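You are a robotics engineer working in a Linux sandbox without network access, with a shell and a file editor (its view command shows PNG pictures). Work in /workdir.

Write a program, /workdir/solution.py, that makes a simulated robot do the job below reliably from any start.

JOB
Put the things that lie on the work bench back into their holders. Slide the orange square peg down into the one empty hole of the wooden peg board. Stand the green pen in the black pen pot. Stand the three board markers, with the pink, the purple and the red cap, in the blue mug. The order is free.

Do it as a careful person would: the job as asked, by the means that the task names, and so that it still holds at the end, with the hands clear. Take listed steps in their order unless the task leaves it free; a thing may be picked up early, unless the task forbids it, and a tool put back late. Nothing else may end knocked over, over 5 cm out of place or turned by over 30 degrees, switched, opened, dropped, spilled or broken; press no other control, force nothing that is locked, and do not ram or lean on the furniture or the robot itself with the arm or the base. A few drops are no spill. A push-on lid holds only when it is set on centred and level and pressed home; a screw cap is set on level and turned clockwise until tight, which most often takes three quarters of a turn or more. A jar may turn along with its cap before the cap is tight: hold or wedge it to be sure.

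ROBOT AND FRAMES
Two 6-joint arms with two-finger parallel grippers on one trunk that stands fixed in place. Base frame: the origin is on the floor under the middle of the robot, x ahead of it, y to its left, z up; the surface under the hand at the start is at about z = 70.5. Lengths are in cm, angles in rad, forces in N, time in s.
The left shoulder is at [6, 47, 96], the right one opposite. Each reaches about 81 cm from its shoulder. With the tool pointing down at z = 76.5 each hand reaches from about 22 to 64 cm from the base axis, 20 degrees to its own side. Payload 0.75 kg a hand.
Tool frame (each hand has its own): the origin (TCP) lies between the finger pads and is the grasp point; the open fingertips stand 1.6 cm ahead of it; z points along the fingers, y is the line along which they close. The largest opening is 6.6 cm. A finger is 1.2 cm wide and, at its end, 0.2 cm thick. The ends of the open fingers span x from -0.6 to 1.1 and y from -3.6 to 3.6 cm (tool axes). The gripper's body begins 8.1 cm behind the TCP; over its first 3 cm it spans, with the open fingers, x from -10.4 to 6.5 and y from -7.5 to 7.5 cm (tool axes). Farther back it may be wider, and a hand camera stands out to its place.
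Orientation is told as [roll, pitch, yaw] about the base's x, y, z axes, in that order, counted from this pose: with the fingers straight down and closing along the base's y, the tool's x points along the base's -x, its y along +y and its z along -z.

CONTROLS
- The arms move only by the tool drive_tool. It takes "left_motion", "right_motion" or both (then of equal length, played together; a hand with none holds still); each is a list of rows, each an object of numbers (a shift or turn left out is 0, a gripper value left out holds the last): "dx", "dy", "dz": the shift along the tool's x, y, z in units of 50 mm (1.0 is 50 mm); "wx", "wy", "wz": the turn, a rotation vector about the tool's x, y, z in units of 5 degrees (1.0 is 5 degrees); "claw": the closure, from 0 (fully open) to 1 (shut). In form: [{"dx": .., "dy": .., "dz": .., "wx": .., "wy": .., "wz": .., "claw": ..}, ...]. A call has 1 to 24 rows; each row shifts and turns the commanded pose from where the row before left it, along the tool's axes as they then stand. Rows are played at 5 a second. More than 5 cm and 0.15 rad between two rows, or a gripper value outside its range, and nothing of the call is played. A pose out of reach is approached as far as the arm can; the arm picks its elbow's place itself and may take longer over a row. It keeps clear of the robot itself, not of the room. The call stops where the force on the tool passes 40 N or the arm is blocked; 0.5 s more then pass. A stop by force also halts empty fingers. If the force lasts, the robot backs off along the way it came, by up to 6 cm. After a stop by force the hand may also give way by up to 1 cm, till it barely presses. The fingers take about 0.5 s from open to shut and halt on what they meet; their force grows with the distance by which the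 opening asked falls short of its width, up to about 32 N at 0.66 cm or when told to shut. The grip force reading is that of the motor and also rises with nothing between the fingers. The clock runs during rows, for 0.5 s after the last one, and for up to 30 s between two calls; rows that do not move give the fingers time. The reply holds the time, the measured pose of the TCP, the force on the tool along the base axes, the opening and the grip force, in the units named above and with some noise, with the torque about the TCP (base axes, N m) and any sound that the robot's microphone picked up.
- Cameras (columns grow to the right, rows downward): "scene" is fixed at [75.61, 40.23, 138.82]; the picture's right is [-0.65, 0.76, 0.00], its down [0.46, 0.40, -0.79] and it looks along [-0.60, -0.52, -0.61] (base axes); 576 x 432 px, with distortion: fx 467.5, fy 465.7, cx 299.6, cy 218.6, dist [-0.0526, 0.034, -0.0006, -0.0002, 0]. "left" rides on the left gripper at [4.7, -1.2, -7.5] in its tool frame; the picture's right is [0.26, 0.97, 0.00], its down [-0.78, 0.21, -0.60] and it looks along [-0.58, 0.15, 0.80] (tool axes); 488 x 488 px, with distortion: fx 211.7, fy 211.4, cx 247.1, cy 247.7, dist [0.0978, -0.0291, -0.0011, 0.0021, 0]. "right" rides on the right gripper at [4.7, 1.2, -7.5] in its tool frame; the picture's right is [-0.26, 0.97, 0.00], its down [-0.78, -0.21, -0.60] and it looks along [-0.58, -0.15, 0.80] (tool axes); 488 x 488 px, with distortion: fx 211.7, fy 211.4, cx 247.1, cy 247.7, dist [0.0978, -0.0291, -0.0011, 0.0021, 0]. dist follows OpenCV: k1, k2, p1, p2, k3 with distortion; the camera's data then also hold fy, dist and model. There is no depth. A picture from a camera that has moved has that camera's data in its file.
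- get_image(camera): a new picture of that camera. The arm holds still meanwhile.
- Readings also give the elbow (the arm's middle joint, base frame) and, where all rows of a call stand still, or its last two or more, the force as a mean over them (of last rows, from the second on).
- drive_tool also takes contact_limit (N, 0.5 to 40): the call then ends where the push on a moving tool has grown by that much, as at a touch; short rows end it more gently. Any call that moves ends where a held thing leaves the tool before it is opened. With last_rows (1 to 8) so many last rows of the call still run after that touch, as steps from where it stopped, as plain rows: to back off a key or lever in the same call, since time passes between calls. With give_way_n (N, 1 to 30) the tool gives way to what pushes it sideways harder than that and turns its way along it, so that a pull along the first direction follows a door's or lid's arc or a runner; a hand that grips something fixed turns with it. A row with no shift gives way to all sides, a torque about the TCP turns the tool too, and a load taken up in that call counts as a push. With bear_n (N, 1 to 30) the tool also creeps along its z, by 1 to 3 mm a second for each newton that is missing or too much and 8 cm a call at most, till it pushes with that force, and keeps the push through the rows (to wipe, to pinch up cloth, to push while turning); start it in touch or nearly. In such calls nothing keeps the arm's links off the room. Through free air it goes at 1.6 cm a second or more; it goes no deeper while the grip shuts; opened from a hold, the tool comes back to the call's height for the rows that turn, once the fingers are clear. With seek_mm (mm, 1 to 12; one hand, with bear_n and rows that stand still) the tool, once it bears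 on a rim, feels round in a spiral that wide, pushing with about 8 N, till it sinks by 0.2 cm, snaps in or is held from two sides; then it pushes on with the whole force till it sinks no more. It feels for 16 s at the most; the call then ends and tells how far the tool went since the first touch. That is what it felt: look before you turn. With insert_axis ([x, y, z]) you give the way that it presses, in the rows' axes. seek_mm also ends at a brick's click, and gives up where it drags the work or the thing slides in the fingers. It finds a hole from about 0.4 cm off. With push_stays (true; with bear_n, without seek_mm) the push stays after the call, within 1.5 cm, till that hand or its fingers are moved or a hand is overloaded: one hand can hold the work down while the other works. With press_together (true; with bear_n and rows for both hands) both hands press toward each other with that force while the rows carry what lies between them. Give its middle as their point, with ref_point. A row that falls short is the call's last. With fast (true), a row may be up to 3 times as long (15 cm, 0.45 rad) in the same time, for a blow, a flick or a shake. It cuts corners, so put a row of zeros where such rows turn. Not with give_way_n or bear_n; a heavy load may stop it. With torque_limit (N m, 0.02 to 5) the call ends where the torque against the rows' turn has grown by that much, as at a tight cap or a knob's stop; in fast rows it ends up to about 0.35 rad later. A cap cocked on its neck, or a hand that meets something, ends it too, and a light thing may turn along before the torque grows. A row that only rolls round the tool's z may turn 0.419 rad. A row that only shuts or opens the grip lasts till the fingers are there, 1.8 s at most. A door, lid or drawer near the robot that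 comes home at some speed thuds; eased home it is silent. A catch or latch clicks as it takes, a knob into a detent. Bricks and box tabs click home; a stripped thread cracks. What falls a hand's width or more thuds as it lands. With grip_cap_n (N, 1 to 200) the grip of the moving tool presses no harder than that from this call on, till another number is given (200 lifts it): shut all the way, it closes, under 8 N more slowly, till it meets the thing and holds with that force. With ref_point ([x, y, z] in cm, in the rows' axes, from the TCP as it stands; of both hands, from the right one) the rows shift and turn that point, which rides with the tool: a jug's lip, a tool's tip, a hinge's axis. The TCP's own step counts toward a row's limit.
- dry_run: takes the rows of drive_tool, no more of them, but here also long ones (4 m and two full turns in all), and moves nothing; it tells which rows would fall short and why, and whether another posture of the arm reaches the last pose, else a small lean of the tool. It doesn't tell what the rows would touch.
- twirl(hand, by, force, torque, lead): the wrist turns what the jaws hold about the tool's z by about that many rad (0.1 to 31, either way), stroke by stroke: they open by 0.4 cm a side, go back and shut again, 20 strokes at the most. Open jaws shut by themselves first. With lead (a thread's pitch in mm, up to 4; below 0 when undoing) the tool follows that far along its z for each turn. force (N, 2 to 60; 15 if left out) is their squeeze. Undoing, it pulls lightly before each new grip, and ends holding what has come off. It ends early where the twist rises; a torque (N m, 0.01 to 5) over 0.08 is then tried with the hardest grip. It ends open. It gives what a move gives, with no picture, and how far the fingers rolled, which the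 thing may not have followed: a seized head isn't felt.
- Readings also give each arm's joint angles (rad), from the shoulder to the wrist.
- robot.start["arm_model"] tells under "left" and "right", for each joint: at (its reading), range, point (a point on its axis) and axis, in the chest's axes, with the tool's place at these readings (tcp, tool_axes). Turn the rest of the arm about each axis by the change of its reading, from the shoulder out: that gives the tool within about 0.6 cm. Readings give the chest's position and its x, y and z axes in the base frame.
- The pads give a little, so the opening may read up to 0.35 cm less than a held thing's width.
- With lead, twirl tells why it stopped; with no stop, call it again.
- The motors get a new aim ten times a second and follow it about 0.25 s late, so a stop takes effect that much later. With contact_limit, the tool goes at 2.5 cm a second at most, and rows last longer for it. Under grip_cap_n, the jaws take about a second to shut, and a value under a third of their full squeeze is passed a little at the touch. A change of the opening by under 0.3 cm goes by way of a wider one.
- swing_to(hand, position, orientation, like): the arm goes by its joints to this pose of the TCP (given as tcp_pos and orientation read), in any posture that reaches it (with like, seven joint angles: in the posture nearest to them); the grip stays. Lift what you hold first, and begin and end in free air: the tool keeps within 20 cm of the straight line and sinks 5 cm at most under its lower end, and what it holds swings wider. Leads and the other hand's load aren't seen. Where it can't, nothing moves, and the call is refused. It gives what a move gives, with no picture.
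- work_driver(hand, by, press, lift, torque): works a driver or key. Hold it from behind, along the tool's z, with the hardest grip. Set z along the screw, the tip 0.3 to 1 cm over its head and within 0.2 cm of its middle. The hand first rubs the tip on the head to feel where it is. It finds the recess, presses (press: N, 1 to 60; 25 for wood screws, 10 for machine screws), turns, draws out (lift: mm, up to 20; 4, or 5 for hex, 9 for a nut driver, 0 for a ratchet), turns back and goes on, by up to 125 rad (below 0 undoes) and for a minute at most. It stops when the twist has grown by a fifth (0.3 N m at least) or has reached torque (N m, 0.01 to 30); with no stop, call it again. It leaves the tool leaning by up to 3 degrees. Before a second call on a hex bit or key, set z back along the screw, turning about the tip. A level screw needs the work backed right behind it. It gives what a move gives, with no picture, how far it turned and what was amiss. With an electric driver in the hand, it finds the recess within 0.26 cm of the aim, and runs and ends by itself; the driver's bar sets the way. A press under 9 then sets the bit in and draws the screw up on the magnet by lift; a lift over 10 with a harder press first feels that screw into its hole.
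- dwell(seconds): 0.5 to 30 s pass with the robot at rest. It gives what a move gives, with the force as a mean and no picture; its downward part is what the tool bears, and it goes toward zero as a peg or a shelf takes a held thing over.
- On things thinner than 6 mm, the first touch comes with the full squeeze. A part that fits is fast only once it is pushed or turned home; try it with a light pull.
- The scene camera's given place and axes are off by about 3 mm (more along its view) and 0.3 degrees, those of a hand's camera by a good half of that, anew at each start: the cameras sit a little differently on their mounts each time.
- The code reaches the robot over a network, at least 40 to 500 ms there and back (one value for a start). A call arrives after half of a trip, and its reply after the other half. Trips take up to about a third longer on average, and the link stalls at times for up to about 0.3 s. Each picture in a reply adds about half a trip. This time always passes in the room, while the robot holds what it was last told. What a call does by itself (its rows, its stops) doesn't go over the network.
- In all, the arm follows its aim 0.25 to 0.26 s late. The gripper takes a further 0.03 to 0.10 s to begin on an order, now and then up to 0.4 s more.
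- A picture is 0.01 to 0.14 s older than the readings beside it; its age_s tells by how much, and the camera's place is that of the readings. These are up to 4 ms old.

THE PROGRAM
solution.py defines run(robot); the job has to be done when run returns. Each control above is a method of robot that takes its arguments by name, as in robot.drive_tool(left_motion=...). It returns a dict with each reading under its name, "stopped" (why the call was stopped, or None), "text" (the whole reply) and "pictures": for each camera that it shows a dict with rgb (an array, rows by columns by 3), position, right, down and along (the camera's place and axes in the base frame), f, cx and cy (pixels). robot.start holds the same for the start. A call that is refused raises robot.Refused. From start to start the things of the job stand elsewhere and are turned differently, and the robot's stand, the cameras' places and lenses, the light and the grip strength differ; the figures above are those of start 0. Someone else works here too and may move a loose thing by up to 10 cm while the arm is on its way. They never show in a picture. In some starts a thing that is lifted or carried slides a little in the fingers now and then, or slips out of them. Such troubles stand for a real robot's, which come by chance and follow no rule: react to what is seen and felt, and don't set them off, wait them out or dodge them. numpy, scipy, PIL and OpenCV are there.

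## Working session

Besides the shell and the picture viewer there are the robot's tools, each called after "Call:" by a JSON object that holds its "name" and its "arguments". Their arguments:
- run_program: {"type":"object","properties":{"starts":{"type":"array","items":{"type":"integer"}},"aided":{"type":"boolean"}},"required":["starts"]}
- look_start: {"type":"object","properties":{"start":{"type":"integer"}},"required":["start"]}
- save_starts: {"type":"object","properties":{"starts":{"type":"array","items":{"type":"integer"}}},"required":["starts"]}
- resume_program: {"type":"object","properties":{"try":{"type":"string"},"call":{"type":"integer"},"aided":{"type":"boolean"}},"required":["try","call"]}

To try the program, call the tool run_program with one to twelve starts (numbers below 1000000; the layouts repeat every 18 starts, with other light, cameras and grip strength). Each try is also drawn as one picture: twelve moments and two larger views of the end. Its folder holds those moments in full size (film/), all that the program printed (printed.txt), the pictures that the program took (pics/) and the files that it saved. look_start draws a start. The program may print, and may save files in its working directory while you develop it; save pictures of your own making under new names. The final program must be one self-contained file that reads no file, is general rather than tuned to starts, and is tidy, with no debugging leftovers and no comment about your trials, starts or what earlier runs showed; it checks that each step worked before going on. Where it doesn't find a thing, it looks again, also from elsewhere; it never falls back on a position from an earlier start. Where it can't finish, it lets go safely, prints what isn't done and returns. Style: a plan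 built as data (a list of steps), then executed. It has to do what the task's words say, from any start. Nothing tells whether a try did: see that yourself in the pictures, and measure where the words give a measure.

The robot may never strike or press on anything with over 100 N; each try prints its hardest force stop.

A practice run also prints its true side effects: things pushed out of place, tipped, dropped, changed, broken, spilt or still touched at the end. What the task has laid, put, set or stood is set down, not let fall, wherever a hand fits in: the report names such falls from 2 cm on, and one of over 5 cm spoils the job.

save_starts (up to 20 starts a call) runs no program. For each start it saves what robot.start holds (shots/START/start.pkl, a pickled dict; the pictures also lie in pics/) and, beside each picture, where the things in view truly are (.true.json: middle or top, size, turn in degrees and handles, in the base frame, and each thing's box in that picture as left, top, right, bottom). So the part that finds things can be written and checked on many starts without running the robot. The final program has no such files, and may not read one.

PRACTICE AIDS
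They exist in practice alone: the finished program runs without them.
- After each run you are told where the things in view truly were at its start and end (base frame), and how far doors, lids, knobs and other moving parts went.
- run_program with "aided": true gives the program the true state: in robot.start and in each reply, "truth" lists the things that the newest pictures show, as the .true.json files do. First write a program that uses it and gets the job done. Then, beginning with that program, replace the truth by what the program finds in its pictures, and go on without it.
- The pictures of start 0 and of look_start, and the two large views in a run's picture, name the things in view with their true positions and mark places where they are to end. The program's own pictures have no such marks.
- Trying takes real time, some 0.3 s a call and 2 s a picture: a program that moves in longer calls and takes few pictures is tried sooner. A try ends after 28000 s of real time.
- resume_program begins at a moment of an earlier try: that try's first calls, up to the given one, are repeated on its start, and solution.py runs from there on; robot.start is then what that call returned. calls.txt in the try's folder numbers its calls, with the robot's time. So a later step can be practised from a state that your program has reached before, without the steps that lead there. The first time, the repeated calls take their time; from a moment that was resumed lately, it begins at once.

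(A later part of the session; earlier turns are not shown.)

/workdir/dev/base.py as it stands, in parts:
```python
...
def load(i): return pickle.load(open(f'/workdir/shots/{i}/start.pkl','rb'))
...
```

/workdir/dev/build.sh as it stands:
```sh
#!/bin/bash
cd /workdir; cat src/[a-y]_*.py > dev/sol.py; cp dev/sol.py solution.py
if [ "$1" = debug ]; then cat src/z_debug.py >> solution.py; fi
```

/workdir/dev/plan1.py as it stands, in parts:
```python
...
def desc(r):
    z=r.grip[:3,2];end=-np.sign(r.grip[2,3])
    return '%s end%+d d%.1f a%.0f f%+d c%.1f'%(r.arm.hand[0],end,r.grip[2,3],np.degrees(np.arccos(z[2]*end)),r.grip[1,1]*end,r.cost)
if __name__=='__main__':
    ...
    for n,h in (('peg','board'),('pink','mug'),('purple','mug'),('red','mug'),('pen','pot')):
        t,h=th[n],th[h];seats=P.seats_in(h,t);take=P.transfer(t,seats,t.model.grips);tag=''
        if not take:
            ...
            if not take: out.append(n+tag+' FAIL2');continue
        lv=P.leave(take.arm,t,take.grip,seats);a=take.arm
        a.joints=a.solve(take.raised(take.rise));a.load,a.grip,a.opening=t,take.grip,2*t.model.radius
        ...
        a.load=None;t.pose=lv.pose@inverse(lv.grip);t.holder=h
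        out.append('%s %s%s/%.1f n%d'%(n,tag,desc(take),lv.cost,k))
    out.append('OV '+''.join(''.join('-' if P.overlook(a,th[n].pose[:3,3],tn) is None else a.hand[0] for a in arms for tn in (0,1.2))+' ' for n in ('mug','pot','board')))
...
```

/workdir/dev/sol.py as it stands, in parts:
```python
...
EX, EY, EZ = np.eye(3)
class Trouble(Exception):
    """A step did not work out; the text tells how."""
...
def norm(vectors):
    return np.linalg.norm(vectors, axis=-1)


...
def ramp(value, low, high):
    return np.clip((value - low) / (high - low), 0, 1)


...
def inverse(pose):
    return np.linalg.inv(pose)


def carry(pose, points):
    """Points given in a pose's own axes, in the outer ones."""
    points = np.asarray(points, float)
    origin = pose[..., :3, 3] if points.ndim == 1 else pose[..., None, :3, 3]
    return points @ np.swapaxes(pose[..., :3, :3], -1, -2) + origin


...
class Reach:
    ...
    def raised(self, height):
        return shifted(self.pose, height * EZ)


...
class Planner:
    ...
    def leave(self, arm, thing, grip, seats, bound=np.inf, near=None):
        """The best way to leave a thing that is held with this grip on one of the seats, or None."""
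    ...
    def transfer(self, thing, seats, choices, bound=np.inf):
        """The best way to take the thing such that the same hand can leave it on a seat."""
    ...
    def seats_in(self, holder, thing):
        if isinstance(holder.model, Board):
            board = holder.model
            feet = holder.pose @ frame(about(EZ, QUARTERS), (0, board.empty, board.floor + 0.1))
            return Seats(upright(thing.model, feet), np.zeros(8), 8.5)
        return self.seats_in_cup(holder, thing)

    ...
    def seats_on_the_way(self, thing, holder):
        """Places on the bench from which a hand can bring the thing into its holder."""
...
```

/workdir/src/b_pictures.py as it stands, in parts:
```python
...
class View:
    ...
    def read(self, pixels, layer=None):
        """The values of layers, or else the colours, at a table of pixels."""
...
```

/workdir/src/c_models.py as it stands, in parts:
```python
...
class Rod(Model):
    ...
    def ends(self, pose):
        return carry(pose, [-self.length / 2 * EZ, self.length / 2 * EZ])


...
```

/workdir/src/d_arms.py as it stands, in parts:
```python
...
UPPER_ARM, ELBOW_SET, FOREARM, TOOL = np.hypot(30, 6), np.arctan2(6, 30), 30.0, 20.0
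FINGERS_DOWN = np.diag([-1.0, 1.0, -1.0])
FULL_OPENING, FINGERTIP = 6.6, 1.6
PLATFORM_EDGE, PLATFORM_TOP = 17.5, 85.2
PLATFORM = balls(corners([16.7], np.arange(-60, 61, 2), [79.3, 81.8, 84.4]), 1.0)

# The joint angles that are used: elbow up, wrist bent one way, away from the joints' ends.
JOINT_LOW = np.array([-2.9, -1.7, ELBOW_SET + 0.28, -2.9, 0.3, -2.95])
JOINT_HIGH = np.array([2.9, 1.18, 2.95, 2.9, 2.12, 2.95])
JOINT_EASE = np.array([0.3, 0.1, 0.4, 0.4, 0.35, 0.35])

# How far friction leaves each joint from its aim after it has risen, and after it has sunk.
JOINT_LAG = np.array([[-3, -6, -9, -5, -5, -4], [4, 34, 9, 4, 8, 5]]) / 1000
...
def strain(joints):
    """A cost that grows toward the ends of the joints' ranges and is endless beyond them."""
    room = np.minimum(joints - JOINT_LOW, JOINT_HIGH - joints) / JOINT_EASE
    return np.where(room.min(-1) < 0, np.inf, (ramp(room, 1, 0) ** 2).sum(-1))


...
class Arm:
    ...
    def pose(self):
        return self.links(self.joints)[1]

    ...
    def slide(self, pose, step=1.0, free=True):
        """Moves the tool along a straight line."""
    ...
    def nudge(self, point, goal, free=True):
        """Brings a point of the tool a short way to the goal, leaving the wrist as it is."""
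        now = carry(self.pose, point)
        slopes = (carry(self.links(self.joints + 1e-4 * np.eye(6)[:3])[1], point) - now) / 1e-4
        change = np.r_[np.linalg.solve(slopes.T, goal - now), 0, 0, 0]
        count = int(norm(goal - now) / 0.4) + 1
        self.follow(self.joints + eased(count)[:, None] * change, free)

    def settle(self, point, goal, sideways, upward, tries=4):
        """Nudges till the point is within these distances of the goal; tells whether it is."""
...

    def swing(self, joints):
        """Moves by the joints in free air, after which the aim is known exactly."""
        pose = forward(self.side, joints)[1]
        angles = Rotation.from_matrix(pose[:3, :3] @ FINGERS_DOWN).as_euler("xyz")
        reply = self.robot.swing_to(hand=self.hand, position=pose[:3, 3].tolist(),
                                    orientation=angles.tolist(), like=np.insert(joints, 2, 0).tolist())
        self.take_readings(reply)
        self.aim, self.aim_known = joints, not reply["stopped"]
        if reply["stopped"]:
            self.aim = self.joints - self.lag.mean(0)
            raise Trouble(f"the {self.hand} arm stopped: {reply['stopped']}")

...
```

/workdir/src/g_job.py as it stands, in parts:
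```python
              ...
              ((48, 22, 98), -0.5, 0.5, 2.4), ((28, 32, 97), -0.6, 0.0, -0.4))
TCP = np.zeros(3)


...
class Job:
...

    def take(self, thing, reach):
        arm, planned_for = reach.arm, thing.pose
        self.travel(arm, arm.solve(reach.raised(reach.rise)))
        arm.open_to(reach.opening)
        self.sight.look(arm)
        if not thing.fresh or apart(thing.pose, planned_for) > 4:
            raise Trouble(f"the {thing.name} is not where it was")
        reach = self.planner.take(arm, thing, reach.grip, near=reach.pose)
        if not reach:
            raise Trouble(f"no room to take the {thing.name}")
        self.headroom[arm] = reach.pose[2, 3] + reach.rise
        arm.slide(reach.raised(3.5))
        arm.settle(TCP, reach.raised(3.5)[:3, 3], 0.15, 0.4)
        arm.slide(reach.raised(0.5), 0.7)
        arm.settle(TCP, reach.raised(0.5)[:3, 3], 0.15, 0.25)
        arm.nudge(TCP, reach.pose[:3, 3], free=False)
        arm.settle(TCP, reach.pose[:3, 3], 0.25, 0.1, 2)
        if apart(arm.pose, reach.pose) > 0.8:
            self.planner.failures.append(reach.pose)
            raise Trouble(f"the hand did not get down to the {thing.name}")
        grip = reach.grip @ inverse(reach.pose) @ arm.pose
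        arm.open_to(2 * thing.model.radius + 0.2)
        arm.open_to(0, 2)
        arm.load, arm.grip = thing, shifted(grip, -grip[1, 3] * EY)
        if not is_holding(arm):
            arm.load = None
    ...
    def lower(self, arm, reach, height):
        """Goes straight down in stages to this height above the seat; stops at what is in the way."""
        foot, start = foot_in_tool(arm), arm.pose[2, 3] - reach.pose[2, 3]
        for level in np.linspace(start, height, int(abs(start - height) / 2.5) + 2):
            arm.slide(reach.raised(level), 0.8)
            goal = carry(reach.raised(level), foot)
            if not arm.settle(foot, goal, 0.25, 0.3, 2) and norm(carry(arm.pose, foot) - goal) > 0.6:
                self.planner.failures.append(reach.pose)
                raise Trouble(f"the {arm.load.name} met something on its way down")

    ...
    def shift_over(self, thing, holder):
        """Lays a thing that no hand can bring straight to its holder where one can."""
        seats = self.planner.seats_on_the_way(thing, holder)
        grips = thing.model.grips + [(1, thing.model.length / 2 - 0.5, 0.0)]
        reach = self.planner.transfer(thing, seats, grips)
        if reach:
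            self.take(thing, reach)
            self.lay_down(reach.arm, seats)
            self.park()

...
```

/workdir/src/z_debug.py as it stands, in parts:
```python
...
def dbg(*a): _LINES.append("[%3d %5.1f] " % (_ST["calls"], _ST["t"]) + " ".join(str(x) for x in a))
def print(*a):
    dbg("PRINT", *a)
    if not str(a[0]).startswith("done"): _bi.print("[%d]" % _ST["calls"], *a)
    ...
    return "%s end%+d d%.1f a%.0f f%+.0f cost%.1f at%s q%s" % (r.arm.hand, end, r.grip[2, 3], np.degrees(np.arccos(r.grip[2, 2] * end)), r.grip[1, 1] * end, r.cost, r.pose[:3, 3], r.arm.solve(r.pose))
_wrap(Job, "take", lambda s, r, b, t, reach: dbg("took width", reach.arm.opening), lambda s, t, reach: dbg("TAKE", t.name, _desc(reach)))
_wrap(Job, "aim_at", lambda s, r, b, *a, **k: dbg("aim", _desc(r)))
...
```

```bash
cd /workdir && python - <<'E'
import re
p='src/d_arms.py';s=open(p).read()
s=s.replace('''# The joint angles that are used: elbow up, wrist bent one way, away from the joints' ends.
JOINT_LOW = np.array([-2.9, -1.7, ELBOW_SET + 0.28, -2.9, 0.3, -2.95])
JOINT_HIGH = np.array([2.9, 1.18, 2.95, 2.9, 2.12, 2.95])
JOINT_EASE = np.array([0.3, 0.1, 0.4, 0.4, 0.35, 0.35])
''','''# The joint angles that are used: elbow up, wrist bent one way, away from the joints' ends.
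# The elbow stays well bent, as in a stretched arm the joints' friction reads as a large force.
JOINT_LOW = np.array([-2.9, -1.7, 0.78, -2.95, 0.25, -2.98])
JOINT_HIGH = np.array([2.9, 1.2, 2.95, 2.95, 2.15, 2.98])
JOINT_EASE = np.array([0.3, 0.2, 0.45, 0.45, 0.4, 0.4])
''')
s=s.replace('''    return np.where(room.min(-1) < 0, np.inf, (ramp(room, 1, 0) ** 2).sum(-1))
''','''    costs = ramp(room, 1, 0) ** 2 + 3 * ramp(room, 0.4, 0) ** 2
    return np.where(room.min(-1) < 0, np.inf, costs.sum(-1))
''')
s=s.replace('''    def swing(self, joints):''','''    def touch_down(self, goal):
        """Sinks the last bit to the goal; where the fingers meet something, takes the load off them."""
        for _ in range(3):
            if self.pose[2, 3] < goal[2] + 0.1:
                return
            self.nudge(TCP, goal, free=False)
        self.nudge(TCP, self.pose[:3, 3] + 0.06 * EZ, free=False)

    def swing(self, joints):''')
s=s.replace('''FULL_OPENING, FINGERTIP = 6.6, 1.6
''','''TCP, FULL_OPENING, FINGERTIP = np.zeros(3), 6.6, 1.6
''')
open(p,'w').write(s)
p='src/g_job.py';s=open(p).read()
s=s.replace('''TCP = np.zeros(3)
''','')
s=s.replace('''        arm.nudge(TCP, reach.pose[:3, 3], free=False)
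        arm.settle(TCP, reach.pose[:3, 3], 0.25, 0.1, 2)
''','''        arm.touch_down(reach.pose[:3, 3])
''')
s=s.replace('''    def take(self, thing, reach):
        arm, planned_for''','''    def take(self, thing, reach, seats):
        """Picks up a thing that is to be left on one of the seats."""
        arm, planned_for''')
s=s.replace('''        if not reach:
            raise Trouble(f"no room to take the {thing.name}")''','''        if not reach or not self.planner.leave(arm, thing, reach.grip, seats):
            raise Trouble(f"the planned grip does not suit the {thing.name}")''')
s=s.replace("self.take(thing, reach)\n","self.take(thing, reach, seats)\n")
s=s.replace('''            arm.slide(reach.raised(level), 0.8)
            goal = carry(reach.raised(level), foot)
            if not arm.settle(foot, goal, 0.25, 0.3, 2) and norm(carry(arm.pose, foot) - goal) > 0.6:
''','''            goal, lag = carry(reach.raised(level), foot), arm.lag.copy()
            arm.slide(reach.raised(level), 0.8)
            if not arm.settle(foot, goal, 0.25, 0.3, 2) and norm(carry(arm.pose, foot) - goal) > 0.6:
                arm.lag = lag
''')
open(p,'w').write(s)
p='src/z_debug.py';s=open(p).read()
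s=s.replace('lambda s, r, b, t, reach: dbg("took width"','lambda s, r, b, t, reach, seats: dbg("took width"').replace('lambda s, t, reach: dbg("TAKE"','lambda s, t, reach, seats: dbg("TAKE"')
open(p,'w').write(s)
p='dev/plan1.py';s=open(p).read()
a=s.index("        t,h=th[n],th[h];seats");b=s.index("        lv=P.leave(take.arm,t,take.grip,seats);a=take.arm")
s=s[:a]+'''        t,h=th[n],th[h];seats=P.seats_in(h,t);tag=''
        for bound in (8,12,np.inf):
            take=P.transfer(t,seats,t.model.grips,bound)
            if take or bound==np.inf: break
            s2=P.seats_on_the_way(t,h);take=P.transfer(t,s2,t.model.grips+[(1,t.model.length/2-0.5,0)])
            if not take: tag+='NORELAY%d '%len(s2.costs);continue
            lv=P.leave(take.arm,t,take.grip,s2);t.pose=lv.pose@inverse(lv.grip);tag+='RELAY(%s/%.1f->%s) '%(desc(take),lv.cost,t.pose[:2,3].round())
        if not take: out.append(n+tag+' FAIL');continue
'''+s[b:]
s=s.replace("out.append('%s %s%s/%.1f n%d'%(n,tag,desc(take),lv.cost,k))","out.append('%s %s%s/%.1f%s'%(n,tag,desc(take),lv.cost,' NOROUTE'*(k<0)))")
s=s.replace("return '%s end%+d d%.1f a%.0f f%+d c%.1f'%(r.arm.hand[0],end,r.grip[2,3],np.degrees(np.arccos(z[2]*end)),r.grip[1,1]*end,r.cost)","return '%s%+d a%.0f %.1f'%(r.arm.hand[0],end,np.degrees(np.arccos(z[2]*end)),r.cost)")
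open(p,'w').write(s)
E
dev/build.sh && cd dev && (python plan1.py 0 > p0.txt & python plan1.py 1 > p1.txt; wait; cat p0.txt; grep -c RELAY p1.txt; grep -E "FAIL|NORO|NORE" p1.txt)
```

```text
0 8s peg l-1 a35 0.6/1.7 | pink r+1 a80 1.8/0.0 | purple r+1 a90 1.1/0.8 | red r+1 a80 0.1/0.5 | pen l+1 a72 2.5/0.1 | OV llrr llrr llrr 
1 8s peg RELAY(r-1 a35 0.5/0.5->[36. -4.]) l-1 a25 0.0/0.5 | pink r+1 a90 0.0/0.0 | purple r+1 a90 1.5/0.6 | red r+1 a64 0.4/0.3 | pen l-1 a90 1.5/0.0 | OV --rr llrr llrr 
2 15s peg l-1 a25 0.3/0.3 | pink r+1 a90 0.0/0.0 | purple l+1 a80 0.3/2.6 | red RELAY(l+1 a72 0.3/0.7->[36.  4.]) r+1 a80 0.0/0.7 | pen l+1 a80 2.0/0.0 | OV llrr llrr llrr 
3 7s peg l-1 a35 0.0/2.1 | pink r+1 a90 0.0/0.0 | purple r+1 a90 1.1/0.8 | red r+1 a80 0.1/0.4 | pen l-1 a80 1.7/0.0 | OV --rr llrr llrr 
4 6s peg l-1 a45 0.0/0.5 | pink r+1 a90 0.0/0.0 | purple r+1 a90 1.1/0.8 | red r+1 a80 0.1/0.4 | pen l-1 a90 1.5/0.0 | OV --rr llrr llrr 
5 7s peg l-1 a45 0.0/0.0 | pink r+1 a90 0.0/0.0 | purple r+1 a90 1.7/0.8 | red r+1 a64 0.4/0.3 | pen l+1 a80 1.6/0.0 | OV llrr llrr llrr 
6 5s peg l-1 a45 1.0/0.5 | pink r+1 a90 0.0/0.0 | purple r+1 a90 1.1/0.8 | red r+1 a72 0.2/0.3 | pen l+1 a80 2.1/0.0 | OV --rr llrr llrr 
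7 6s peg l-1 a35 0.0/1.7 | pink r+1 a90 0.0/0.0 | purple r+1 a90 1.1/0.8 | red r+1 a80 0.1/0.4 | pen l+1 a90 1.2/0.9 | OV --rr llrr llrr 
8 7s peg l-1 a35 1.8/1.7 | pink r+1 a90 0.0/0.0 | purple r+1 a90 1.1/0.8 | red r+1 a80 0.1/0.4 | pen l-1 a90 1.3/0.0 | OV llrr llrr llrr 
9 6s peg r-1 a55 0.0/0.2 | pink r+1 a90 0.2/0.0 | purple r+1 a90 1.1/2.3 | red r+1 a72 0.2/0.7 | pen l-1 a90 1.3/0.1 | OV --rr llrr llrr 
10 6s peg r-1 a55 0.1/0.2 | pink r+1 a90 0.2/0.0 | purple r+1 a90 1.1/0.8 | red r+1 a72 0.2/0.5 | pen l-1 a90 1.3/0.0 | OV --rr llrr llrr 
11 6s peg r-1 a45 0.0/0.3 | pink r+1 a90 0.2/0.0 | purple r+1 a90 1.1/0.8 | red r+1 a72 0.2/0.4 | pen l-1 a90 1.1/0.0 | OV --rr llrr llrr 
12 6s peg l-1 a55 0.0/0.2 | pink r+1 a90 0.0/0.0 | purple r+1 a72 0.6/0.2 | red r+1 a80 1.4/2.0 | pen l-1 a90 1.8/0.0 | OV --rr ll-- llrr 
13 6s peg l-1 a55 0.6/0.6 | pink r+1 a90 0.0/0.0 | purple r+1 a72 0.6/0.2 | red r+1 a80 1.4/2.0 | pen l+1 a80 1.6/0.0 | OV llrr llrr llrr 
14 10s peg RELAY(r-1 a35 1.2/1.3->[ 28. -12.]) r-1 a45 0.0/1.3 | pink r+1 a90 0.0/0.0 | purple r+1 a80 0.1/0.2 | red r+1 a72 0.2/2.3 | pen l-1 a90 1.6/0.0 | OV --rr llrr llrr 
15 6s peg l-1 a55 0.0/0.0 | pink r+1 a90 0.0/0.0 | purple r+1 a90 1.5/0.8 | red r+1 a64 0.4/0.3 | pen l-1 a90 1.1/0.0 | OV llrr llrr llrr 
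16 4s peg l-1 a45 0.0/0.4 | pink r+1 a90 0.0/0.0 | purple r+1 a72 0.6/0.2 | red r+1 a80 1.4/2.0 | pen l-1 a90 1.1/0.1 | OV --rr ll-- llrr 
17 13s peg RELAY(l-1 a25 1.9/1.0->[36.  4.]) l-1 a45 0.0/1.0 | pink r+1 a90 0.0/0.0 | purple l+1 a80 0.1/4.7 | red RELAY(l+1 a90 0.1/0.2->[36.  4.]) r+1 a80 0.0/0.2 | pen l-1 a90 2.4/0.0 | OV llrr ll-- llrr 
3
```

```bash
cd /workdir && dev/build.sh debug
```

```text
(no output)
```

Call:
{"name": "run_program", "arguments": {"starts": [14,17,18,30], "aided": true}}

```text
start 14: the program ran to its end; ended at 617 s after 244 calls; force stops 0; side effects: none; picture: runs/011_start14/film.png
truly, at the start (base frame, cm): square peg middle [47.6, 1.1, 74.2], turned 137.0 degrees; left peg hole top [57.0, -3.5, 71.3], turned -90.0 degrees; pen middle [26.5, 16.0, 71.0], turned -103.0 degrees; pen pot middle [44.4, 8.8, 75.4], turned 91.0 degrees; board marker middle [36.9, -20.1, 71.4], turned -90.0 degrees; mug middle [55.8, -25.4, 75.2], turned 26.0 degrees; board marker middle [34.6, -4.1, 71.4], turned -90.0 degrees; board marker middle [43.6, -6.1, 71.4], turned -90.0 degrees; marker cap middle [40.5, -4.1, 71.4], turned -90.0 degrees; marker cap middle [49.5, -6.1, 71.4], turned -90.0 degrees; kitchen scale tare button middle [51.4, 26.5, 72.4], slid to -0.0 (shut 0.0, open 0.2); square peg middle [57.0, -9.0, 75.0], turned -90.0 degrees; peg board middle [57.0, -9.0, 72.2], turned -90.0 degrees; square peg middle [57.0, -14.5, 75.0], turned -90.0 degrees; marker cap middle [42.8, -20.1, 71.4], turned -90.0 degrees; kitchen scale middle [60.0, 32.0, 71.4], turned -90.0 degrees
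truly, at the end (base frame, cm): square peg middle [56.7, -3.4, 75.0], turned 91.0 degrees; left peg hole top [56.7, -3.5, 71.3], turned -89.0 degrees; pen middle [46.9, 8.8, 77.8], turned -171.0 degrees; pen pot middle [44.4, 8.8, 75.4], turned 91.0 degrees; board marker middle [56.8, -26.2, 79.2], turned 107.0 degrees; mug middle [55.8, -25.4, 75.2], turned 26.0 degrees; board marker middle [52.6, -25.2, 79.2], turned 153.0 degrees; board marker middle [52.2, -27.6, 79.2], turned -179.0 degrees
truly, parts that move: kitchen scale tare button slides from 0 (shut) to 2 (open) mm: -0 at the start, -0 to -0 on the way, -0 at the end; dial turns from 0 (shut) to 355 (open) degrees: 0 at the start, 0 to 0 on the way, 0 at the end
[211] trouble: the left arm stopped: stopped in row 18 (left hand): the held thing left the tool; the commanded pose is now the measured one
cpu 68

start 17: the program ran to its end; ended at 591 s after 227 calls; force stops 0; side effects: none; picture: runs/011_start17/film.png
truly, at the start (base frame, cm): square peg middle [51.7, 13.2, 74.2], turned 157.0 degrees; left peg hole top [62.0, 11.5, 71.3], turned -90.0 degrees; pen middle [27.6, 23.0, 71.0], turned -85.0 degrees; pen pot middle [51.4, 23.5, 75.4], turned -119.0 degrees; board marker middle [41.9, -5.1, 71.4], turned -90.0 degrees; mug middle [50.4, -14.8, 75.2], turned 91.0 degrees; board marker middle [39.7, 10.9, 71.4], turned -90.0 degrees; board marker middle [48.7, 8.9, 71.4], turned -90.0 degrees; marker cap middle [45.5, 10.9, 71.4], turned -90.0 degrees; marker cap middle [47.8, -5.1, 71.4], turned -90.0 degrees; marker cap middle [54.5, 8.9, 71.4], turned -90.0 degrees; kitchen scale tare button middle [56.4, 41.5, 72.4], slid to -0.0 (shut 0.0, open 0.2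); square peg middle [62.0, 6.0, 75.0], turned -90.0 degrees
truly, at the end (base frame, cm): square peg middle [62.0, 11.4, 75.0], turned 180.0 degrees; left peg hole top [62.0, 11.5, 71.3], turned -90.0 degrees; pen middle [54.1, 23.5, 77.9], turned -178.0 degrees; pen pot middle [51.4, 23.5, 75.4], turned -119.0 degrees; board marker middle [52.8, -16.2, 79.1], turned 148.0 degrees; mug middle [50.4, -14.8, 75.2], turned 91.0 degrees; board marker middle [51.1, -14.5, 78.8], turned 41.0 degrees; board marker middle [48.3, -16.3, 78.7], turned 55.0 degrees
truly, parts that move: kitchen scale tare button slides from 0 (shut) to 2 (open) mm: -0 at the start, -0 to -0 on the way, -0 at the end
[195] trouble: the fingers missed the green pen
cpu 57

start 18: the program ran to its end; ended at 602 s after 268 calls; force stops 0; side effects: none; picture: runs/011_start18/film.png
truly, at the start (base frame, cm): square peg middle [41.6, -5.1, 74.2], turned -45.0 degrees; left peg hole top [52.0, 1.5, 71.3], turned -90.0 degrees; pen middle [30.3, 14.4, 71.0], turned -96.0 degrees; pen pot middle [41.0, 15.5, 75.4], turned -115.0 degrees; board marker middle [31.9, -15.1, 71.4], turned -90.0 degrees; mug middle [33.7, -24.0, 75.2], turned -15.0 degrees; board marker middle [29.6, 0.9, 71.4], turned -90.0 degrees; board marker middle [38.6, -1.1, 71.4], turned -90.0 degrees; marker cap middle [37.8, -15.1, 71.4], turned -90.0 degrees; marker cap middle [35.5, 0.9, 71.4], turned -90.0 degrees; square peg middle [52.0, -9.5, 75.0], turned -90.0 degrees; marker cap middle [44.5, -1.1, 71.4], turned -90.0 degrees; square peg middle [52.0, -4.0, 75.0], turned -90.0 degrees; peg board middle [52.0, -4.0, 72.2], turned -90.0 degrees
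truly, at the end (base frame, cm): square peg middle [51.7, 1.5, 75.0], turned 0.0 degrees; left peg hole top [51.8, 1.4, 71.3], turned -89.0 degrees; pen middle [39.9, 13.2, 77.8], turned -107.0 degrees; pen pot middle [41.0, 15.5, 75.4], turned -115.0 degrees; board marker middle [32.1, -21.4, 77.5], turned 60.0 degrees; mug middle [33.7, -24.0, 75.2], turned -15.0 degrees; board marker middle [30.5, -21.9, 78.9], turned -134.0 degrees; board marker middle [33.8, -24.3, 79.2], turned -178.0 degrees; marker cap middle [32.7, -20.1, 83.1], turned 60.0 degrees; marker cap middle [33.8, -24.3, 73.3], turned -178.0 degrees
truly, parts that move: kitchen scale tare button slides from 0 (shut) to 2 (open) mm: -0 at the start, -0 to -0 on the way, -0 at the end
cpu 90

start 30: the program ran to its end; ended at 555 s after 236 calls; force stops 0; side effects: none; picture: runs/011_start30/film.png
truly, at the start (base frame, cm): square peg middle [48.4, 15.6, 74.2], turned -149.0 degrees; left peg hole top [57.0, 6.5, 71.3], turned -90.0 degrees; pen middle [38.0, 17.6, 71.0], turned 179.0 degrees; pen pot middle [51.6, 24.9, 75.4], turned 6.0 degrees; board marker middle [36.9, -10.1, 71.4], turned -90.0 degrees; mug middle [48.6, -26.2, 75.2], turned 119.0 degrees; board marker middle [34.6, 5.9, 71.4], turned -90.0 degrees; board marker middle [43.6, 3.9, 71.4], turned -90.0 degrees; marker cap middle [42.8, -10.1, 71.4], turned -90.0 degrees; marker cap middle [40.5, 5.9, 71.4], turned -90.0 degrees; square peg middle [57.0, -4.5, 75.0], turned -90.0 degrees; marker cap middle [49.5, 3.9, 71.4], turned -90.0 degrees; square peg middle [57.0, 1.0, 75.0], turned -90.0 degrees; peg board middle [57.0, 1.0, 72.2], turned -90.0 degrees; kitchen scale tare button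 middle [51.4, 36.5, 72.4], slid to -0.0 (shut 0.0, open 0.2); kitchen scale middle [60.0, 42.0, 71.4], turned -90.0 degrees
truly, at the end (base frame, cm): square peg middle [56.7, 6.6, 75.0], turned -180.0 degrees; left peg hole top [56.8, 6.5, 71.3], turned -89.0 degrees; pen middle [54.3, 25.0, 77.9], turned -178.0 degrees; pen pot middle [51.6, 24.9, 75.4], turned 6.0 degrees; board marker middle [48.2, -28.6, 79.2], turned 88.0 degrees; mug middle [48.6, -26.2, 75.2], turned 119.0 degrees; board marker middle [50.4, -29.2, 79.2], turned 153.0 degrees; board marker middle [48.4, -25.6, 79.2], turned -165.0 degrees
truly, parts that move: kitchen scale tare button slides from 0 (shut) to 2 (open) mm: -0 at the start, -0 to -0 on the way, -0 at the end; dial turns from 0 (shut) to 355 (open) degrees: 0 at the start, 0 to 0 on the way, 0 at the end
cpu 69
```

```bash
cd /workdir; echo ---17; grep -n -A12 "TAKE green" runs/011_start17/log.txt | cut -c1-190 | head -40; echo ---14; grep -A22 "TAKE green" runs/011_start14/log.txt | cut -c1-190 | head -30
```

```text
---17
100:[179 465.4] TAKE green pen left end-1 d4.9 a90 f+1 cost1.4 at[28.39 27.44 72.22] q[ 0.69  0.46  2.31  0.08  0.41 -0.83]
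101-[184 486.1]   calib left 14 s0.987 pred 0.17/0.24 res 0.11/0.19
102-[185 486.1] look#24 0.7s green pen moved [-0.37  0.53  0.  ]
103-[187 493.6]     nudge mm [ 1.9 -2.2  1.9] -> [ 0.1 -0.1 -0.3]
104-[189 498.4]     nudge mm [ 0.8 -0.3  5.6] -> [ 1.4 -0.7  1.6]
105-[190 500.2]     nudge mm [ 1.4 -0.7  1.6] -> [ 3.6 -2.3  1.6]
106-[191 502.2]     nudge mm [ 3.6 -2.3  1.6] -> [1.  0.2 0.8]
107-[192 504.1]     nudge mm [ 0.   0.  -0.6] -> [ 2.1 -1.5  3.1]
108-[195 509.6] RAISE the fingers missed the green pen
109-[195 509.6] PRINT trouble: the fingers missed the green pen
110-[197 512.6] look#25 0.4s 
111:[197 512.6] TAKE green pen left end-1 d4.9 a90 f+1 cost1.5 at[27.9  27.58 72.22] q[ 0.7   0.45  2.33  0.08  0.39 -0.75]
112-[200 519.6]   calib left 15 s0.987 pred 0.15/0.23 res 0.12/0.22
113-[201 519.6] look#26 0.7s 
114-[204 530.1]     nudge mm [ 0.8 -0.9  5.2] -> [ 2.  -1.7 -0.1]
115-[207 536.7] took width 1.09
116-[207 536.7] aim left end-1 d4.7 a90 f+1 cost0.2 at[53.96 23.11 83.5 ] q[ 0.68  0.73  1.99 -2.29  1.13 -0.32]
117-[210 547.4]   calib none
118-[211 547.4] look#27 1.2s HOLD green pen d[ 0.11  0.12 -0.27] [-0.1 -1.7 -0.5]
119-[211 547.4] aim left end-1 d4.6 a92 f+1 cost1.2 at[54.11 23.2  83.33] q[ 0.68  0.75  1.98 -2.3   1.17 -0.32]
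120-[218 564.3]   calib none
121-[219 564.3] look#28 1.2s HOLD green pen d[-0.03  0.06  0.04] [-0.  -0.3 -0. ]
122-[219 564.3] LET GO foot [53.07 23.13 71.57] width 1.08
123-[223 575.7]   calib left 16 s0.988 pred 0.35/0.27 res 0.32/0.25
---14
[196 485.0] TAKE green pen left end-1 d4.9 a90 f+1 cost1.3 at[27.89 20.69 72.22] q[ 0.88  0.53  2.13 -0.06  0.51 -0.96]
[203 516.2]   calib left 5 s1.013 pred 0.06/0.22 res 0.04/0.17
[204 516.2] look#28 0.7s 
[207 525.4]     nudge mm [0.6 0.6 4.3] -> [ 0.1 -0.2 -0.2]
[210 531.6] took width 1.11
[210 531.6] aim left end-1 d4.9 a90 f+1 cost0.1 at[45.86  8.05 83.7 ] q[ 1.09  0.85  1.67 -1.91  1.17 -0.65]
[211 536.5] REPLY drive_tool ["left joints allow a turn about the tool's z of: [2.094, -4.014]", 'heard: thud', 'stopped in row 18 (left hand): the held thing left the tool; the commanded po
[211 536.5] RAISE the left arm stopped: stopped in row 18 (left hand): the held thing left the tool; the commanded pose is now the measured one
[211 536.5] PRINT trouble: the left arm stopped: stopped in row 18 (left hand): the held thing left the tool; the commanded pose is now the measured one
[212 536.5] look#29 0.5s green pen at [44.16 17.23 71.  ]
[212 536.5] TAKE green pen left end-1 d4.9 a90 f+1 cost1.1 at[47.51 20.81 72.22] q[ 0.57  0.84  1.43 -0.05  0.89 -1.79]
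[217 549.0]   calib left 6 s1.013 pred 0.07/0.43 res 0.09/0.36
[218 549.0] look#30 1.3s 
[221 558.5]     nudge mm [-1.   0.8  4.2] -> [-0.4  0.6  0.2]
[224 564.6] took width 0.9
[224 564.6] aim left end-1 d4.9 a90 f+1 cost0.0 at[45.79  8.17 83.7 ] q[ 1.09  0.84  1.67 -1.91  1.16 -0.65]
[227 575.8]   calib none
[228 575.8] look#31 1.9s green pen unseen; HOLD green pen d[0. 0. 0.] [0. 0. 0.]
[228 575.8] aim left end-1 d4.9 a90 f+1 cost0.1 at[45.7   8.28 83.7 ] q[ 1.09  0.83  1.68 -1.91  1.16 -0.64]
[235 592.0]   calib left 7 s1.013 pred 0.36/0.46 res 0.33/0.33
[236 592.0] look#32 1.6s green pen unseen; HOLD green pen d[0. 0. 0.] [0. 0. 0.]
[236 592.0] LET GO foot [44.88  8.16 71.74] width 0.9
[240 602.9]   calib none
[241 602.9] look#33 1.7s 
[244 616.3] look#34 0.5s 
[244 616.3] PRINT done: orange peg into the peg board
[244 616.3] PRINT done: pink marker into the blue mug
[244 616.3] PRINT done: purple marker into the blue mug
[244 616.3] PRINT done: red marker into the blue mug
[244 616.3] PRINT done: green pen into the pen pot
```

```bash
cd /workdir && for s in 14 18 30; do echo --- $s; awk '/TAKE orange/{f=1} /TAKE pink/{f=0} f' runs/011_start$s/log.txt | grep -v calib | tail -19 | cut -c1-150; done
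```

```text
--- 14
[ 64 185.8] took width 2.09
[ 64 185.8] aim right end-1 d2.2 a45 f-1 cost1.1 at[55.95 -4.01 77.36] q[ 0.86  1.09  0.93 -0.85  0.78  1.41]
[ 69 199.9] look#8 0.8s pen pot moved [-0.26 -0.53  0.  ]; purple marker moved [-0.22 -0.46  0.  ]; HOLD orange peg d[ 0.14 -0.05  0.19] [0.3 1.7 0.5]
[ 69 199.9] aim right end-1 d2.4 a47 f-1 cost0.7 at[55.83 -4.01 77.58] q[ 0.87  1.08  0.96 -0.92  0.76  1.46]
[ 71 206.0]     nudge mm [ -2.5  -3.1 -11.3] -> [-0.9 -1.  -4.4]
[ 72 207.8]     nudge mm [-0.9 -1.  -4.4] -> [-1.1  0.5 -1.9]
[ 76 212.3] look#9 1.3s pink marker unseen; HOLD orange peg d[ 0.01  0.   -0.  ] [0.2 0.  0.6]
[ 76 212.3] aim right end-1 d2.4 a47 f-1 cost0.7 at[55.83 -3.98 77.59] q[ 0.87  1.08  0.96 -0.92  0.76  1.45]
[ 78 218.4]     nudge mm [ 0.5 -1.3  3.3] -> [-0.1 -0.6 -0.4]
[ 79 220.0]     nudge mm [-0.1 -0.6 -0.4] -> [ 0.  -0.3 -0.2]
[ 80 221.6]     nudge mm [ 0.  -0.3  3.3] -> [ 0.1 -0.2  0.9]
[ 81 223.4]     nudge mm [ 0.1 -0.2  4.4] -> [0.8 0.2 4.4]
[ 82 225.4]     nudge mm [0.8 0.2 8.9] -> [ 0.2 -0.9 -0.2]
[ 83 227.2]     nudge mm [ 0.2 -0.9  5.8] -> [-0.4 -1.3 -1.2]
[ 84 229.1]     nudge mm [-0.4 -1.3  4.8] -> [-2.1 -0.6  0. ]
[ 85 230.9]     nudge mm [-2.1 -0.6  4. ] -> [-0.1  1.1 -0.7]
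[ 85 230.9] LET GO foot [56.5  -3.92 71.33] width 2.09
[ 90 239.6] look#10 0.8s 
[ 91 239.6] look#11 0.5s 
--- 18
[ 94 195.6] look#9 1.9s pink marker unseen; red marker unseen; HOLD orange peg d[ 0.04 -0.04 -0.69] [0.2 9.3 0.1]
[ 94 195.6] aim left end-1 d2.7 a47 f-1 cost0.4 at[50.83  1.35 77.85] q[ 1.    1.02  1.08 -1.05  0.76  1.67]
[ 96 202.7]     nudge mm [-1.6 -2.7  3. ] -> [-0.4  1.4 -2.3]
[ 97 204.1]     nudge mm [-0.4  1.4 -2.3] -> [ 0.1  0.4 -1. ]
[ 98 205.5]     nudge mm [ 0.1  0.4 -1. ] -> [-0.9 -0.7 -0.1]
[ 99 206.9]     nudge mm [-0.9 -0.7 -0.1] -> [-0.2 -1.2  1. ]
[100 208.3]     nudge mm [-0.2 -1.2  1. ] -> [-0.2 -1.2  1.6]
[101 209.7]     nudge mm [-0.2 -1.2  1.6] -> [ 0.  -0.5  1. ]
[102 211.1]     nudge mm [ 0.  -0.5  1. ] -> [-0.2 -0.  -0.2]
[103 212.5]     nudge mm [-0.2 -0.   3.3] -> [-0.   0.1 -0.5]
[104 213.9]     nudge mm [-0.   0.1  3. ] -> [ 0.4 -0.2  2.9]
[105 215.5]     nudge mm [ 0.4 -0.2  7.4] -> [ 0.6  1.5 -0.6]
[106 217.2]     nudge mm [0.6 1.5 5.4] -> [ 0.2  1.9 -1.2]
[107 218.8]     nudge mm [0.2 1.9 4.8] -> [-0.4  2.1 -0.5]
[108 220.3]     nudge mm [-0.4  2.1  3.5] -> [-1.3  2.5 -0.9]
[108 220.3] LET GO foot [51.47  1.49 71.31] width 2.07
[113 227.2] look#10 1.8s blue mug unseen; pink marker unseen
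[114 227.2] look#11 1.1s blue mug unseen; pink marker unseen
[118 244.3] look#12 0.5s 
--- 30
[ 35  91.7] aim left end-1 d2.2 a55 f-1 cost0.3 at[56.02  6.07 77.31] q[ 0.87  1.01  1.2  -1.34  0.68  1.95]
[ 38  96.2] look#5 1.0s green pen unseen; HOLD orange peg d[-0.09  0.11  0.17] [-0.  -0.   0.6]
[ 38  96.2] aim left end-1 d2.2 a55 f-1 cost0.3 at[55.92  5.95 77.34] q[ 0.88  1.01  1.2  -1.33  0.69  1.96]
[ 44 106.0] look#6 1.1s green pen unseen; HOLD orange peg d[-0.04 -0.01  0.  ] [ 0.2 -0.2 -0.1]
[ 44 106.0] aim left end-1 d2.2 a55 f-1 cost0.3 at[55.85  5.95 77.3 ] q[ 0.88  1.01  1.19 -1.32  0.7   1.95]
[ 46 111.3]     nudge mm [-0.8 -0.2  2.4] -> [-0.   0.8  1. ]
[ 47 112.7]     nudge mm [-0.   0.8  1. ] -> [0.2 0.6 1. ]
[ 48 114.2]     nudge mm [0.2 0.6 1. ] -> [ 0.8 -0.7  0.5]
[ 49 115.7]     nudge mm [ 0.8 -0.7  0.5] -> [ 0.7 -1.4  0.9]
[ 50 117.1]     nudge mm [ 0.7 -1.4  0.9] -> [-0.1 -0.4 -0.5]
[ 51 118.6]     nudge mm [-0.1 -0.4  3. ] -> [-0.7  0.2  0.8]
[ 52 120.2]     nudge mm [-0.7  0.2  4.3] -> [ 0.7 -1.1  4.3]
[ 53 122.1]     nudge mm [ 0.7 -1.1  8.8] -> [ 0.5  1.5 -1.1]
[ 54 123.8]     nudge mm [0.5 1.5 4.9] -> [-0.6  1.4 -0.5]
[ 55 125.5]     nudge mm [-0.6  1.4  5.5] -> [-1.2  1.6 -1. ]
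[ 56 127.0]     nudge mm [-1.2  1.6  3. ] -> [-0.6  1.3 -0.7]
[ 56 127.0] LET GO foot [56.56  6.18 71.33] width 2.1
[ 61 134.2] look#7 1.3s green pen unseen
[ 62 134.2] look#8 0.6s green pen unseen
```

```bash
cd /workdir/dev && cat > pegrel.py <<'E'
import sys,pickle
from sol import *
np.set_printoptions(precision=2,suppress=True,linewidth=200)
for run_ in sys.argv[1:]:
    L=pickle.load(open('../runs/%s/log.pkl'%run_,'rb'))
    for i,e in enumerate(L):
        a=e['after'];T=e['truth']
        if not any(x['load']=='orange peg' for x in a['arms']) or not T: continue
        b,_,_,em=a['things']['peg board'];p=a['things']['orange peg'][0]
        hole=carry(b,[0,em,3.4])
        th=[t for t in T if t['name']=='left peg hole']
        tp=[t for t in T if t['name']=='square peg' and t['centre'][2]>75.5]
        if not th or not tp or norm((hole-p[:3,3])[:2])>2: continue
        h=np.array(th[0]['top']);h[2]=73.9
        ax=p[:3,2]*np.sign(p[2,2])
        print(run_,i,'est',p[:3,3]-hole,'true',np.array(tp[0]['centre'])-h,'tilt',np.degrees(ax[:2]),'yaw est',round(np.degrees(np.arctan2(p[1,0],p[0,0])-np.arctan2(b[1,0],b[0,0])),1),{k:v for k,v in tp[0].items() if k not in('name','centre','box','size')},tp[0]['size'])
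E
python pegrel.py 011_start14 011_start17 011_start18 011_start30 008_start0 008_start2 008_start9 007_start1 2>&1 | cut -c1-260; ls ../runs
```

```text
011_start14 8 est [-0.06  0.03  9.05] true [-0.3  0.   9.1] tilt [ 2.1  -0.24] yaw est -0.9 {'yaw': 90.0, 'tilt': 2, 'foot_top_z': [79.2, 86.8]} [2.2, 2.2, 7.5]
011_start14 9 est [ 0.05 -0.01  4.66] true [-0.2  0.   4.7] tilt [-0.06 -0.26] yaw est 0.2 {'yaw': 91.0, 'tilt': 1, 'foot_top_z': [74.8, 82.4]} [2.2, 2.2, 7.5]
011_start17 5 est [-0.23 -0.31  9.74] true [-0.2 -0.3  9.7] tilt [-0.1   0.95] yaw est 0.3 {'yaw': -179.0, 'tilt': 1, 'foot_top_z': [79.9, 87.4]} [2.2, 2.2, 7.5]
011_start17 6 est [-0.02 -0.01  3.81] true [-0.1  0.   4.3] tilt [-0.32 -0.14] yaw est 0.7 {'yaw': -179.0, 'tilt': 1, 'foot_top_z': [74.4, 82.0]} [2.2, 2.2, 7.5]
011_start18 5 est [ 0.28 -0.05  8.76] true [0.3 0.3 9.5] tilt [-1.26  4.93] yaw est -88.7 {'yaw': -90.0, 'tilt': 0, 'foot_top_z': [79.6, 87.1]} [2.2, 2.2, 7.5]
011_start18 6 est [ 0.23  0.04 10.04] true [ 0.   0.  10.6] tilt [2.4  1.13] yaw est 0.3 {'yaw': 0.0, 'tilt': 5, 'foot_top_z': [80.6, 88.3]} [2.2, 2.2, 7.5]
011_start18 7 est [-0.01  0.09  4.17] true [-0.4  0.   4.9] tilt [-1.08 -0.3 ] yaw est 0.6 {'yaw': 0.0, 'tilt': 3, 'foot_top_z': [75.0, 82.6]} [2.2, 2.2, 7.5]
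011_start18 8 est [-0.19  0.05  4.68] true [-0.6  0.   5.3] tilt [ 6.83 -0.39] yaw est 0.5 {'yaw': -1.0, 'tilt': 9, 'foot_top_z': [75.3, 83.0]} [2.2, 2.2, 7.5]
011_start18 9 est [-0.43  0.08  4.95] true [-0.7  0.1  5.1] tilt [9.19 0.03] yaw est -0.8 {'yaw': -2.0, 'tilt': 10, 'foot_top_z': [75.1, 82.9]} [2.2, 2.2, 7.5]
011_start30 5 est [0.28 0.22 9.75] true [0.2 0.2 9.8] tilt [-0.11 -0.49] yaw est -0.2 {'yaw': 179.0, 'tilt': 0, 'foot_top_z': [79.9, 87.4]} [2.2, 2.2, 7.5]
011_start30 6 est [ 0.06 -0.06  4.5 ] true [-0.2 -0.1  4.5] tilt [-0.22  0.1 ] yaw est -0.2 {'yaw': 180.0, 'tilt': 0, 'foot_top_z': [74.7, 82.2]} [2.2, 2.2, 7.5]
008_start0 5 est [0.43 0.26 8.88] true [0.4 0.6 9.5] tilt [-1.34  4.86] yaw est -89.6 {'yaw': -90.0, 'tilt': 1, 'foot_top_z': [79.6, 87.2]} [2.2, 2.2, 7.5]
008_start0 45 est [-0.01 -0.15  9.74] true [0.  0.2 9.6] tilt [ 0.39 -1.17] yaw est -90.0 {'yaw': -90.0, 'tilt': 1, 'foot_top_z': [79.7, 87.2]} [2.2, 2.2, 7.5]
008_start0 46 est [ 0.07 -0.03  4.44] true [0.1 0.3 4.3] tilt [ 0.48 -0.37] yaw est -90.0 {'yaw': -90.0, 'tilt': 3, 'foot_top_z': [74.4, 82.0]} [2.2, 2.2, 7.5]
008_start2 5 est [ 0.01 -0.19  9.71] true [-0.1  0.1  9.9] tilt [ 0.24 -0.78] yaw est -89.6 {'yaw': -90.0, 'tilt': 0, 'foot_top_z': [80.0, 87.6]} [2.2, 2.2, 7.5]
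008_start2 6 est [ 0.04 -0.13  4.62] true [-0.1  0.2  4.8] tilt [ 0.36 -0.26] yaw est -89.7 {'yaw': -90.0, 'tilt': 1, 'foot_top_z': [74.9, 82.4]} [2.2, 2.2, 7.5]
008_start9 5 est [ 0.31 -0.16  9.36] true [-0.1 -0.2  9.7] tilt [-0.03 -1.33] yaw est -0.4 {'yaw': 0.0, 'tilt': 1, 'foot_top_z': [79.8, 87.4]} [2.2, 2.2, 7.5]
008_start9 6 est [-0.14 -0.03  3.8 ] true [-0.4  0.   4.8] tilt [0.51 0.15] yaw est 0.3 {'yaw': 0.0, 'tilt': 1, 'foot_top_z': [74.9, 82.5]} [2.2, 2.2, 7.5]
007_start1 5 est [ 0.09 -0.05  9.31] true [0.1 0.  9.1] tilt [2.87 0.03] yaw est -0.5 {'yaw': 0.0, 'tilt': 3, 'foot_top_z': [79.2, 86.8]} [2.2, 2.2, 7.5]
007_start1 6 est [ 0.03 -0.03  4.31] true [0.  0.  4.2] tilt [-0.47  0.06] yaw est -0.4 {'yaw': 0.0, 'tilt': 0, 'foot_top_z': [74.4, 81.9]} [2.2, 2.2, 7.5]
002_start0
003_start3
003_start7
004_start0
005_start0
006_start0
007_start1
008_start0
008_start14
008_start2
008_start9
009_start0
010_start0
011_start14
011_start17
011_start18
011_start30
```

```bash
cd /workdir/dev && cat show.py replay.py | head -90
```

```text
from logs import *
# show.py RUN thing|- span look...
L=load_log(sys.argv[1]);tiles=[]
for k in map(int,sys.argv[4:]):
    e=L[k];J=sight_of(e['after']);t=[t for n,t in J.things.items() if sys.argv[2] in n]
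    for d in e['views']:
        im=tile(view_of(d,J),J,t[0].pose[:3,3] if t and t[0].pose is not None else None,400,float(sys.argv[3]));cv2.putText(im,str(k),(4,16),0,0.6,(255,255,255),2);tiles.append(im)
sheet(tiles,4)
from logs import *
import sol,time
# replay.py RUN [thing span look...] : sequential replay of the tracker, with errors against truth
def true_centres(T,base):
    o={}
    for t in T or []:
        if 'centre' in t: o.setdefault(t['name'],[]).append((carry(base,t['centre']),t))
    return o
def err(t,C):
    n={'orange peg':'square peg','green pen':'pen','blue mug':'mug'}.get(t.name,'board marker' if 'marker' in t.name else t.name)
    if n not in C or t.pose is None: return np.nan
    p=t.pose[:3,3]
    if 'marker' in n: p=carry(t.pose,[0,0,-0.875])
    if n=='mug': return min(norm((c-1.9*about(EZ,np.radians(x['yaw']))[:,0]-p)[:2]) for c,x in C[n])
    if n in('pen pot','peg board'): return min(norm((c-p)[:2]) for c,x in C[n])
    return min(norm(c-p) for c,x in C[n])
last={}
_j=sol.judge
def judge(model,pose,views,others):
    f=_j(model,pose,views,others);last[pose.tobytes()]=f;last.setdefault(id(model),[]).append(f);return f
sol.judge=judge
def replay(run,show=None,upto=999):
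    L=load_log(run);prev=None;tiles=[]
    for k,e in enumerate(L[:upto+1]):
        J=sight_of(e['before'])
        if prev:
            for n,t in J.things.items():
                b,a=e['before']['things'][n],L[k-1]['after']['things'][n]
                if b[0] is not None and a[0] is not None and np.allclose(b[0],a[0]) or k==1: t.pose,t.model,t.fresh=prev.things[n].pose,prev.things[n].model,prev.things[n].fresh
            for a,p in zip(J.arms,prev.arms):
                if a.load and p.load and a.load.name==p.load.name: a.grip=p.grip
        V=[view_of(d,J) for d in e['views']];last.clear();t0=time.time();J.sight.update(V);t0=time.time()-t0
        C=true_centres(e['truth'],L[-1]['after']['arms'][0]['base']);out=[]
        for n,t in J.things.items():
            fs=last.get(id(t.model),[]);f=last.get(t.pose.tobytes()) if t.pose is not None else None
            f=f or (max(fs,key=lambda f:f.score) if fs else Fit(None,0,0,0))
            tag='H' if any(a.load is t for a in J.arms) else 'S' if t.holder else ''
            out.append('%s%s%s %.2f%s e%.1f'%(n.split()[0][:4] if 'marker' in n else n.split()[1][:4],tag,'' if t.fresh else '?',f.score,'*' if len(fs)>1 else '',err(t,C)))
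        print('%2d %d %.1fs'%(k,len(V),t0),' | '.join(out),flush=True);prev=J
        if show and k in show[2]:
            t=[t for n,t in J.things.items() if show[0] in n]
            for v in V:
                im=tile(v,J,t[0].pose[:3,3] if t and t[0].pose is not None else None,400,show[1]);cv2.putText(im,str(k),(4,16),0,0.6,(255,255,255),2);tiles.append(im)
    if tiles: sheet(tiles,4)
if __name__=='__main__':
    sh=(sys.argv[2],float(sys.argv[3]),list(map(int,sys.argv[4:]))) if len(sys.argv)>2 else None
    replay(sys.argv[1],sh,max(sh[2]) if sh else 999)
```

```bash
cd /workdir/dev && cat logs.py && python show.py 011_start18 peg 14 7 9 && cp a.png b.png && python show.py 011_start30 peg 14 5 6 && python -c "
from PIL import Image
a,b=Image.open('b.png'),Image.open('a.png');c=Image.new('RGB',(a.width,a.height*2));c.paste(a,(0,0));c.paste(b,(0,a.height));c.save('a.png')"
```

```text
import sys,pickle,glob
from sol import *
np.set_printoptions(precision=2,suppress=True,linewidth=200)
def rundir(r): return glob.glob(f'/workdir/runs/{r}*')[0]
def load_log(r): return pickle.load(open(rundir(r)+'/log.pkl','rb'))
def view_of(d,J):
    p=d['pose'];v=View(dict(rgb=cv2.imdecode(d['rgb'],1),position=p[:3,3],right=p[:3,0],down=p[:3,1],along=p[:3,2],f=d['focal'][0],fy=d['focal'][1],cx=d['centre'][0],cy=d['centre'][1],dist=d['dist']),[],d['slack'],15 if d['slack']<0.1 else np.inf)
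    if d['slack']>0.1: v.screens=[s for a in J.arms for s in a.solids()]
    else:
        a=min(J.arms,key=lambda a:norm(a.pose[:3,3]-v.eye));v.screens=[f.at(a.pose) for f in fingers(a.opening)]
    v.wood_hue=d['hue'];return v
class Rb: pass
from base import load
def sight_of(st):
    r=Rb();r.start=load(0);r.Refused=KeyError;J=Job(r)
    for n,(p,h,f,e) in st['things'].items():
        t=J.things[n];t.pose,t.holder,t.fresh=p,J.things.get(h),f
        if n=='peg board': t.model=Board(e)
    for a,d in zip(J.arms,st['arms']):
        for k,v in d.items(): setattr(a,k,v)
        a.load=J.things.get(d['load'])
    return J
def draw(im,view,model,pose,k,col,others=()):
    p,o,l,_=model.seen_edges(pose,view,others)
    for u in view.project(p): cv2.circle(im,tuple(((u+.5)*k-.5).round().astype(int).tolist()),1 if k>2.5 else 0,col,-1) if k>2.5 else cv2.rectangle(im,tuple(((u+.5)*k-.5).round().astype(int).tolist()),tuple(((u+.5)*k+.5).round().astype(int).tolist()),col,-1)
def tile(v,J,centre=None,size=480,span=None,marks=True):
    if centre is None: k=size/v.size[1];u=v.size/2
    else:
        k=float(np.clip(size/(span*v.focal[0]/norm(centre-v.eye)),size/488,8));u=v.project(centre)
    im=cv2.resize(v.rgb.astype(np.uint8),None,fx=k,fy=k,interpolation=cv2.INTER_CUBIC)
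    for t in J.things.values():
        if t.pose is not None and marks: draw(im,v,t.model,t.pose,k,(0,255,0) if t.fresh else (255,255,0),J.sight.solids(t))
    return cv2.getRectSubPix(im,(size,size),tuple((u*k).tolist()))
def sheet(tiles,cols,name='/workdir/dev/a.png'):
    tiles=tiles+[tiles[0]*0]*(-len(tiles)%cols)
    cv2.imwrite(name,np.vstack([np.hstack(tiles[i:i+cols]) for i in range(0,len(tiles),cols)])[...,::-1])
```

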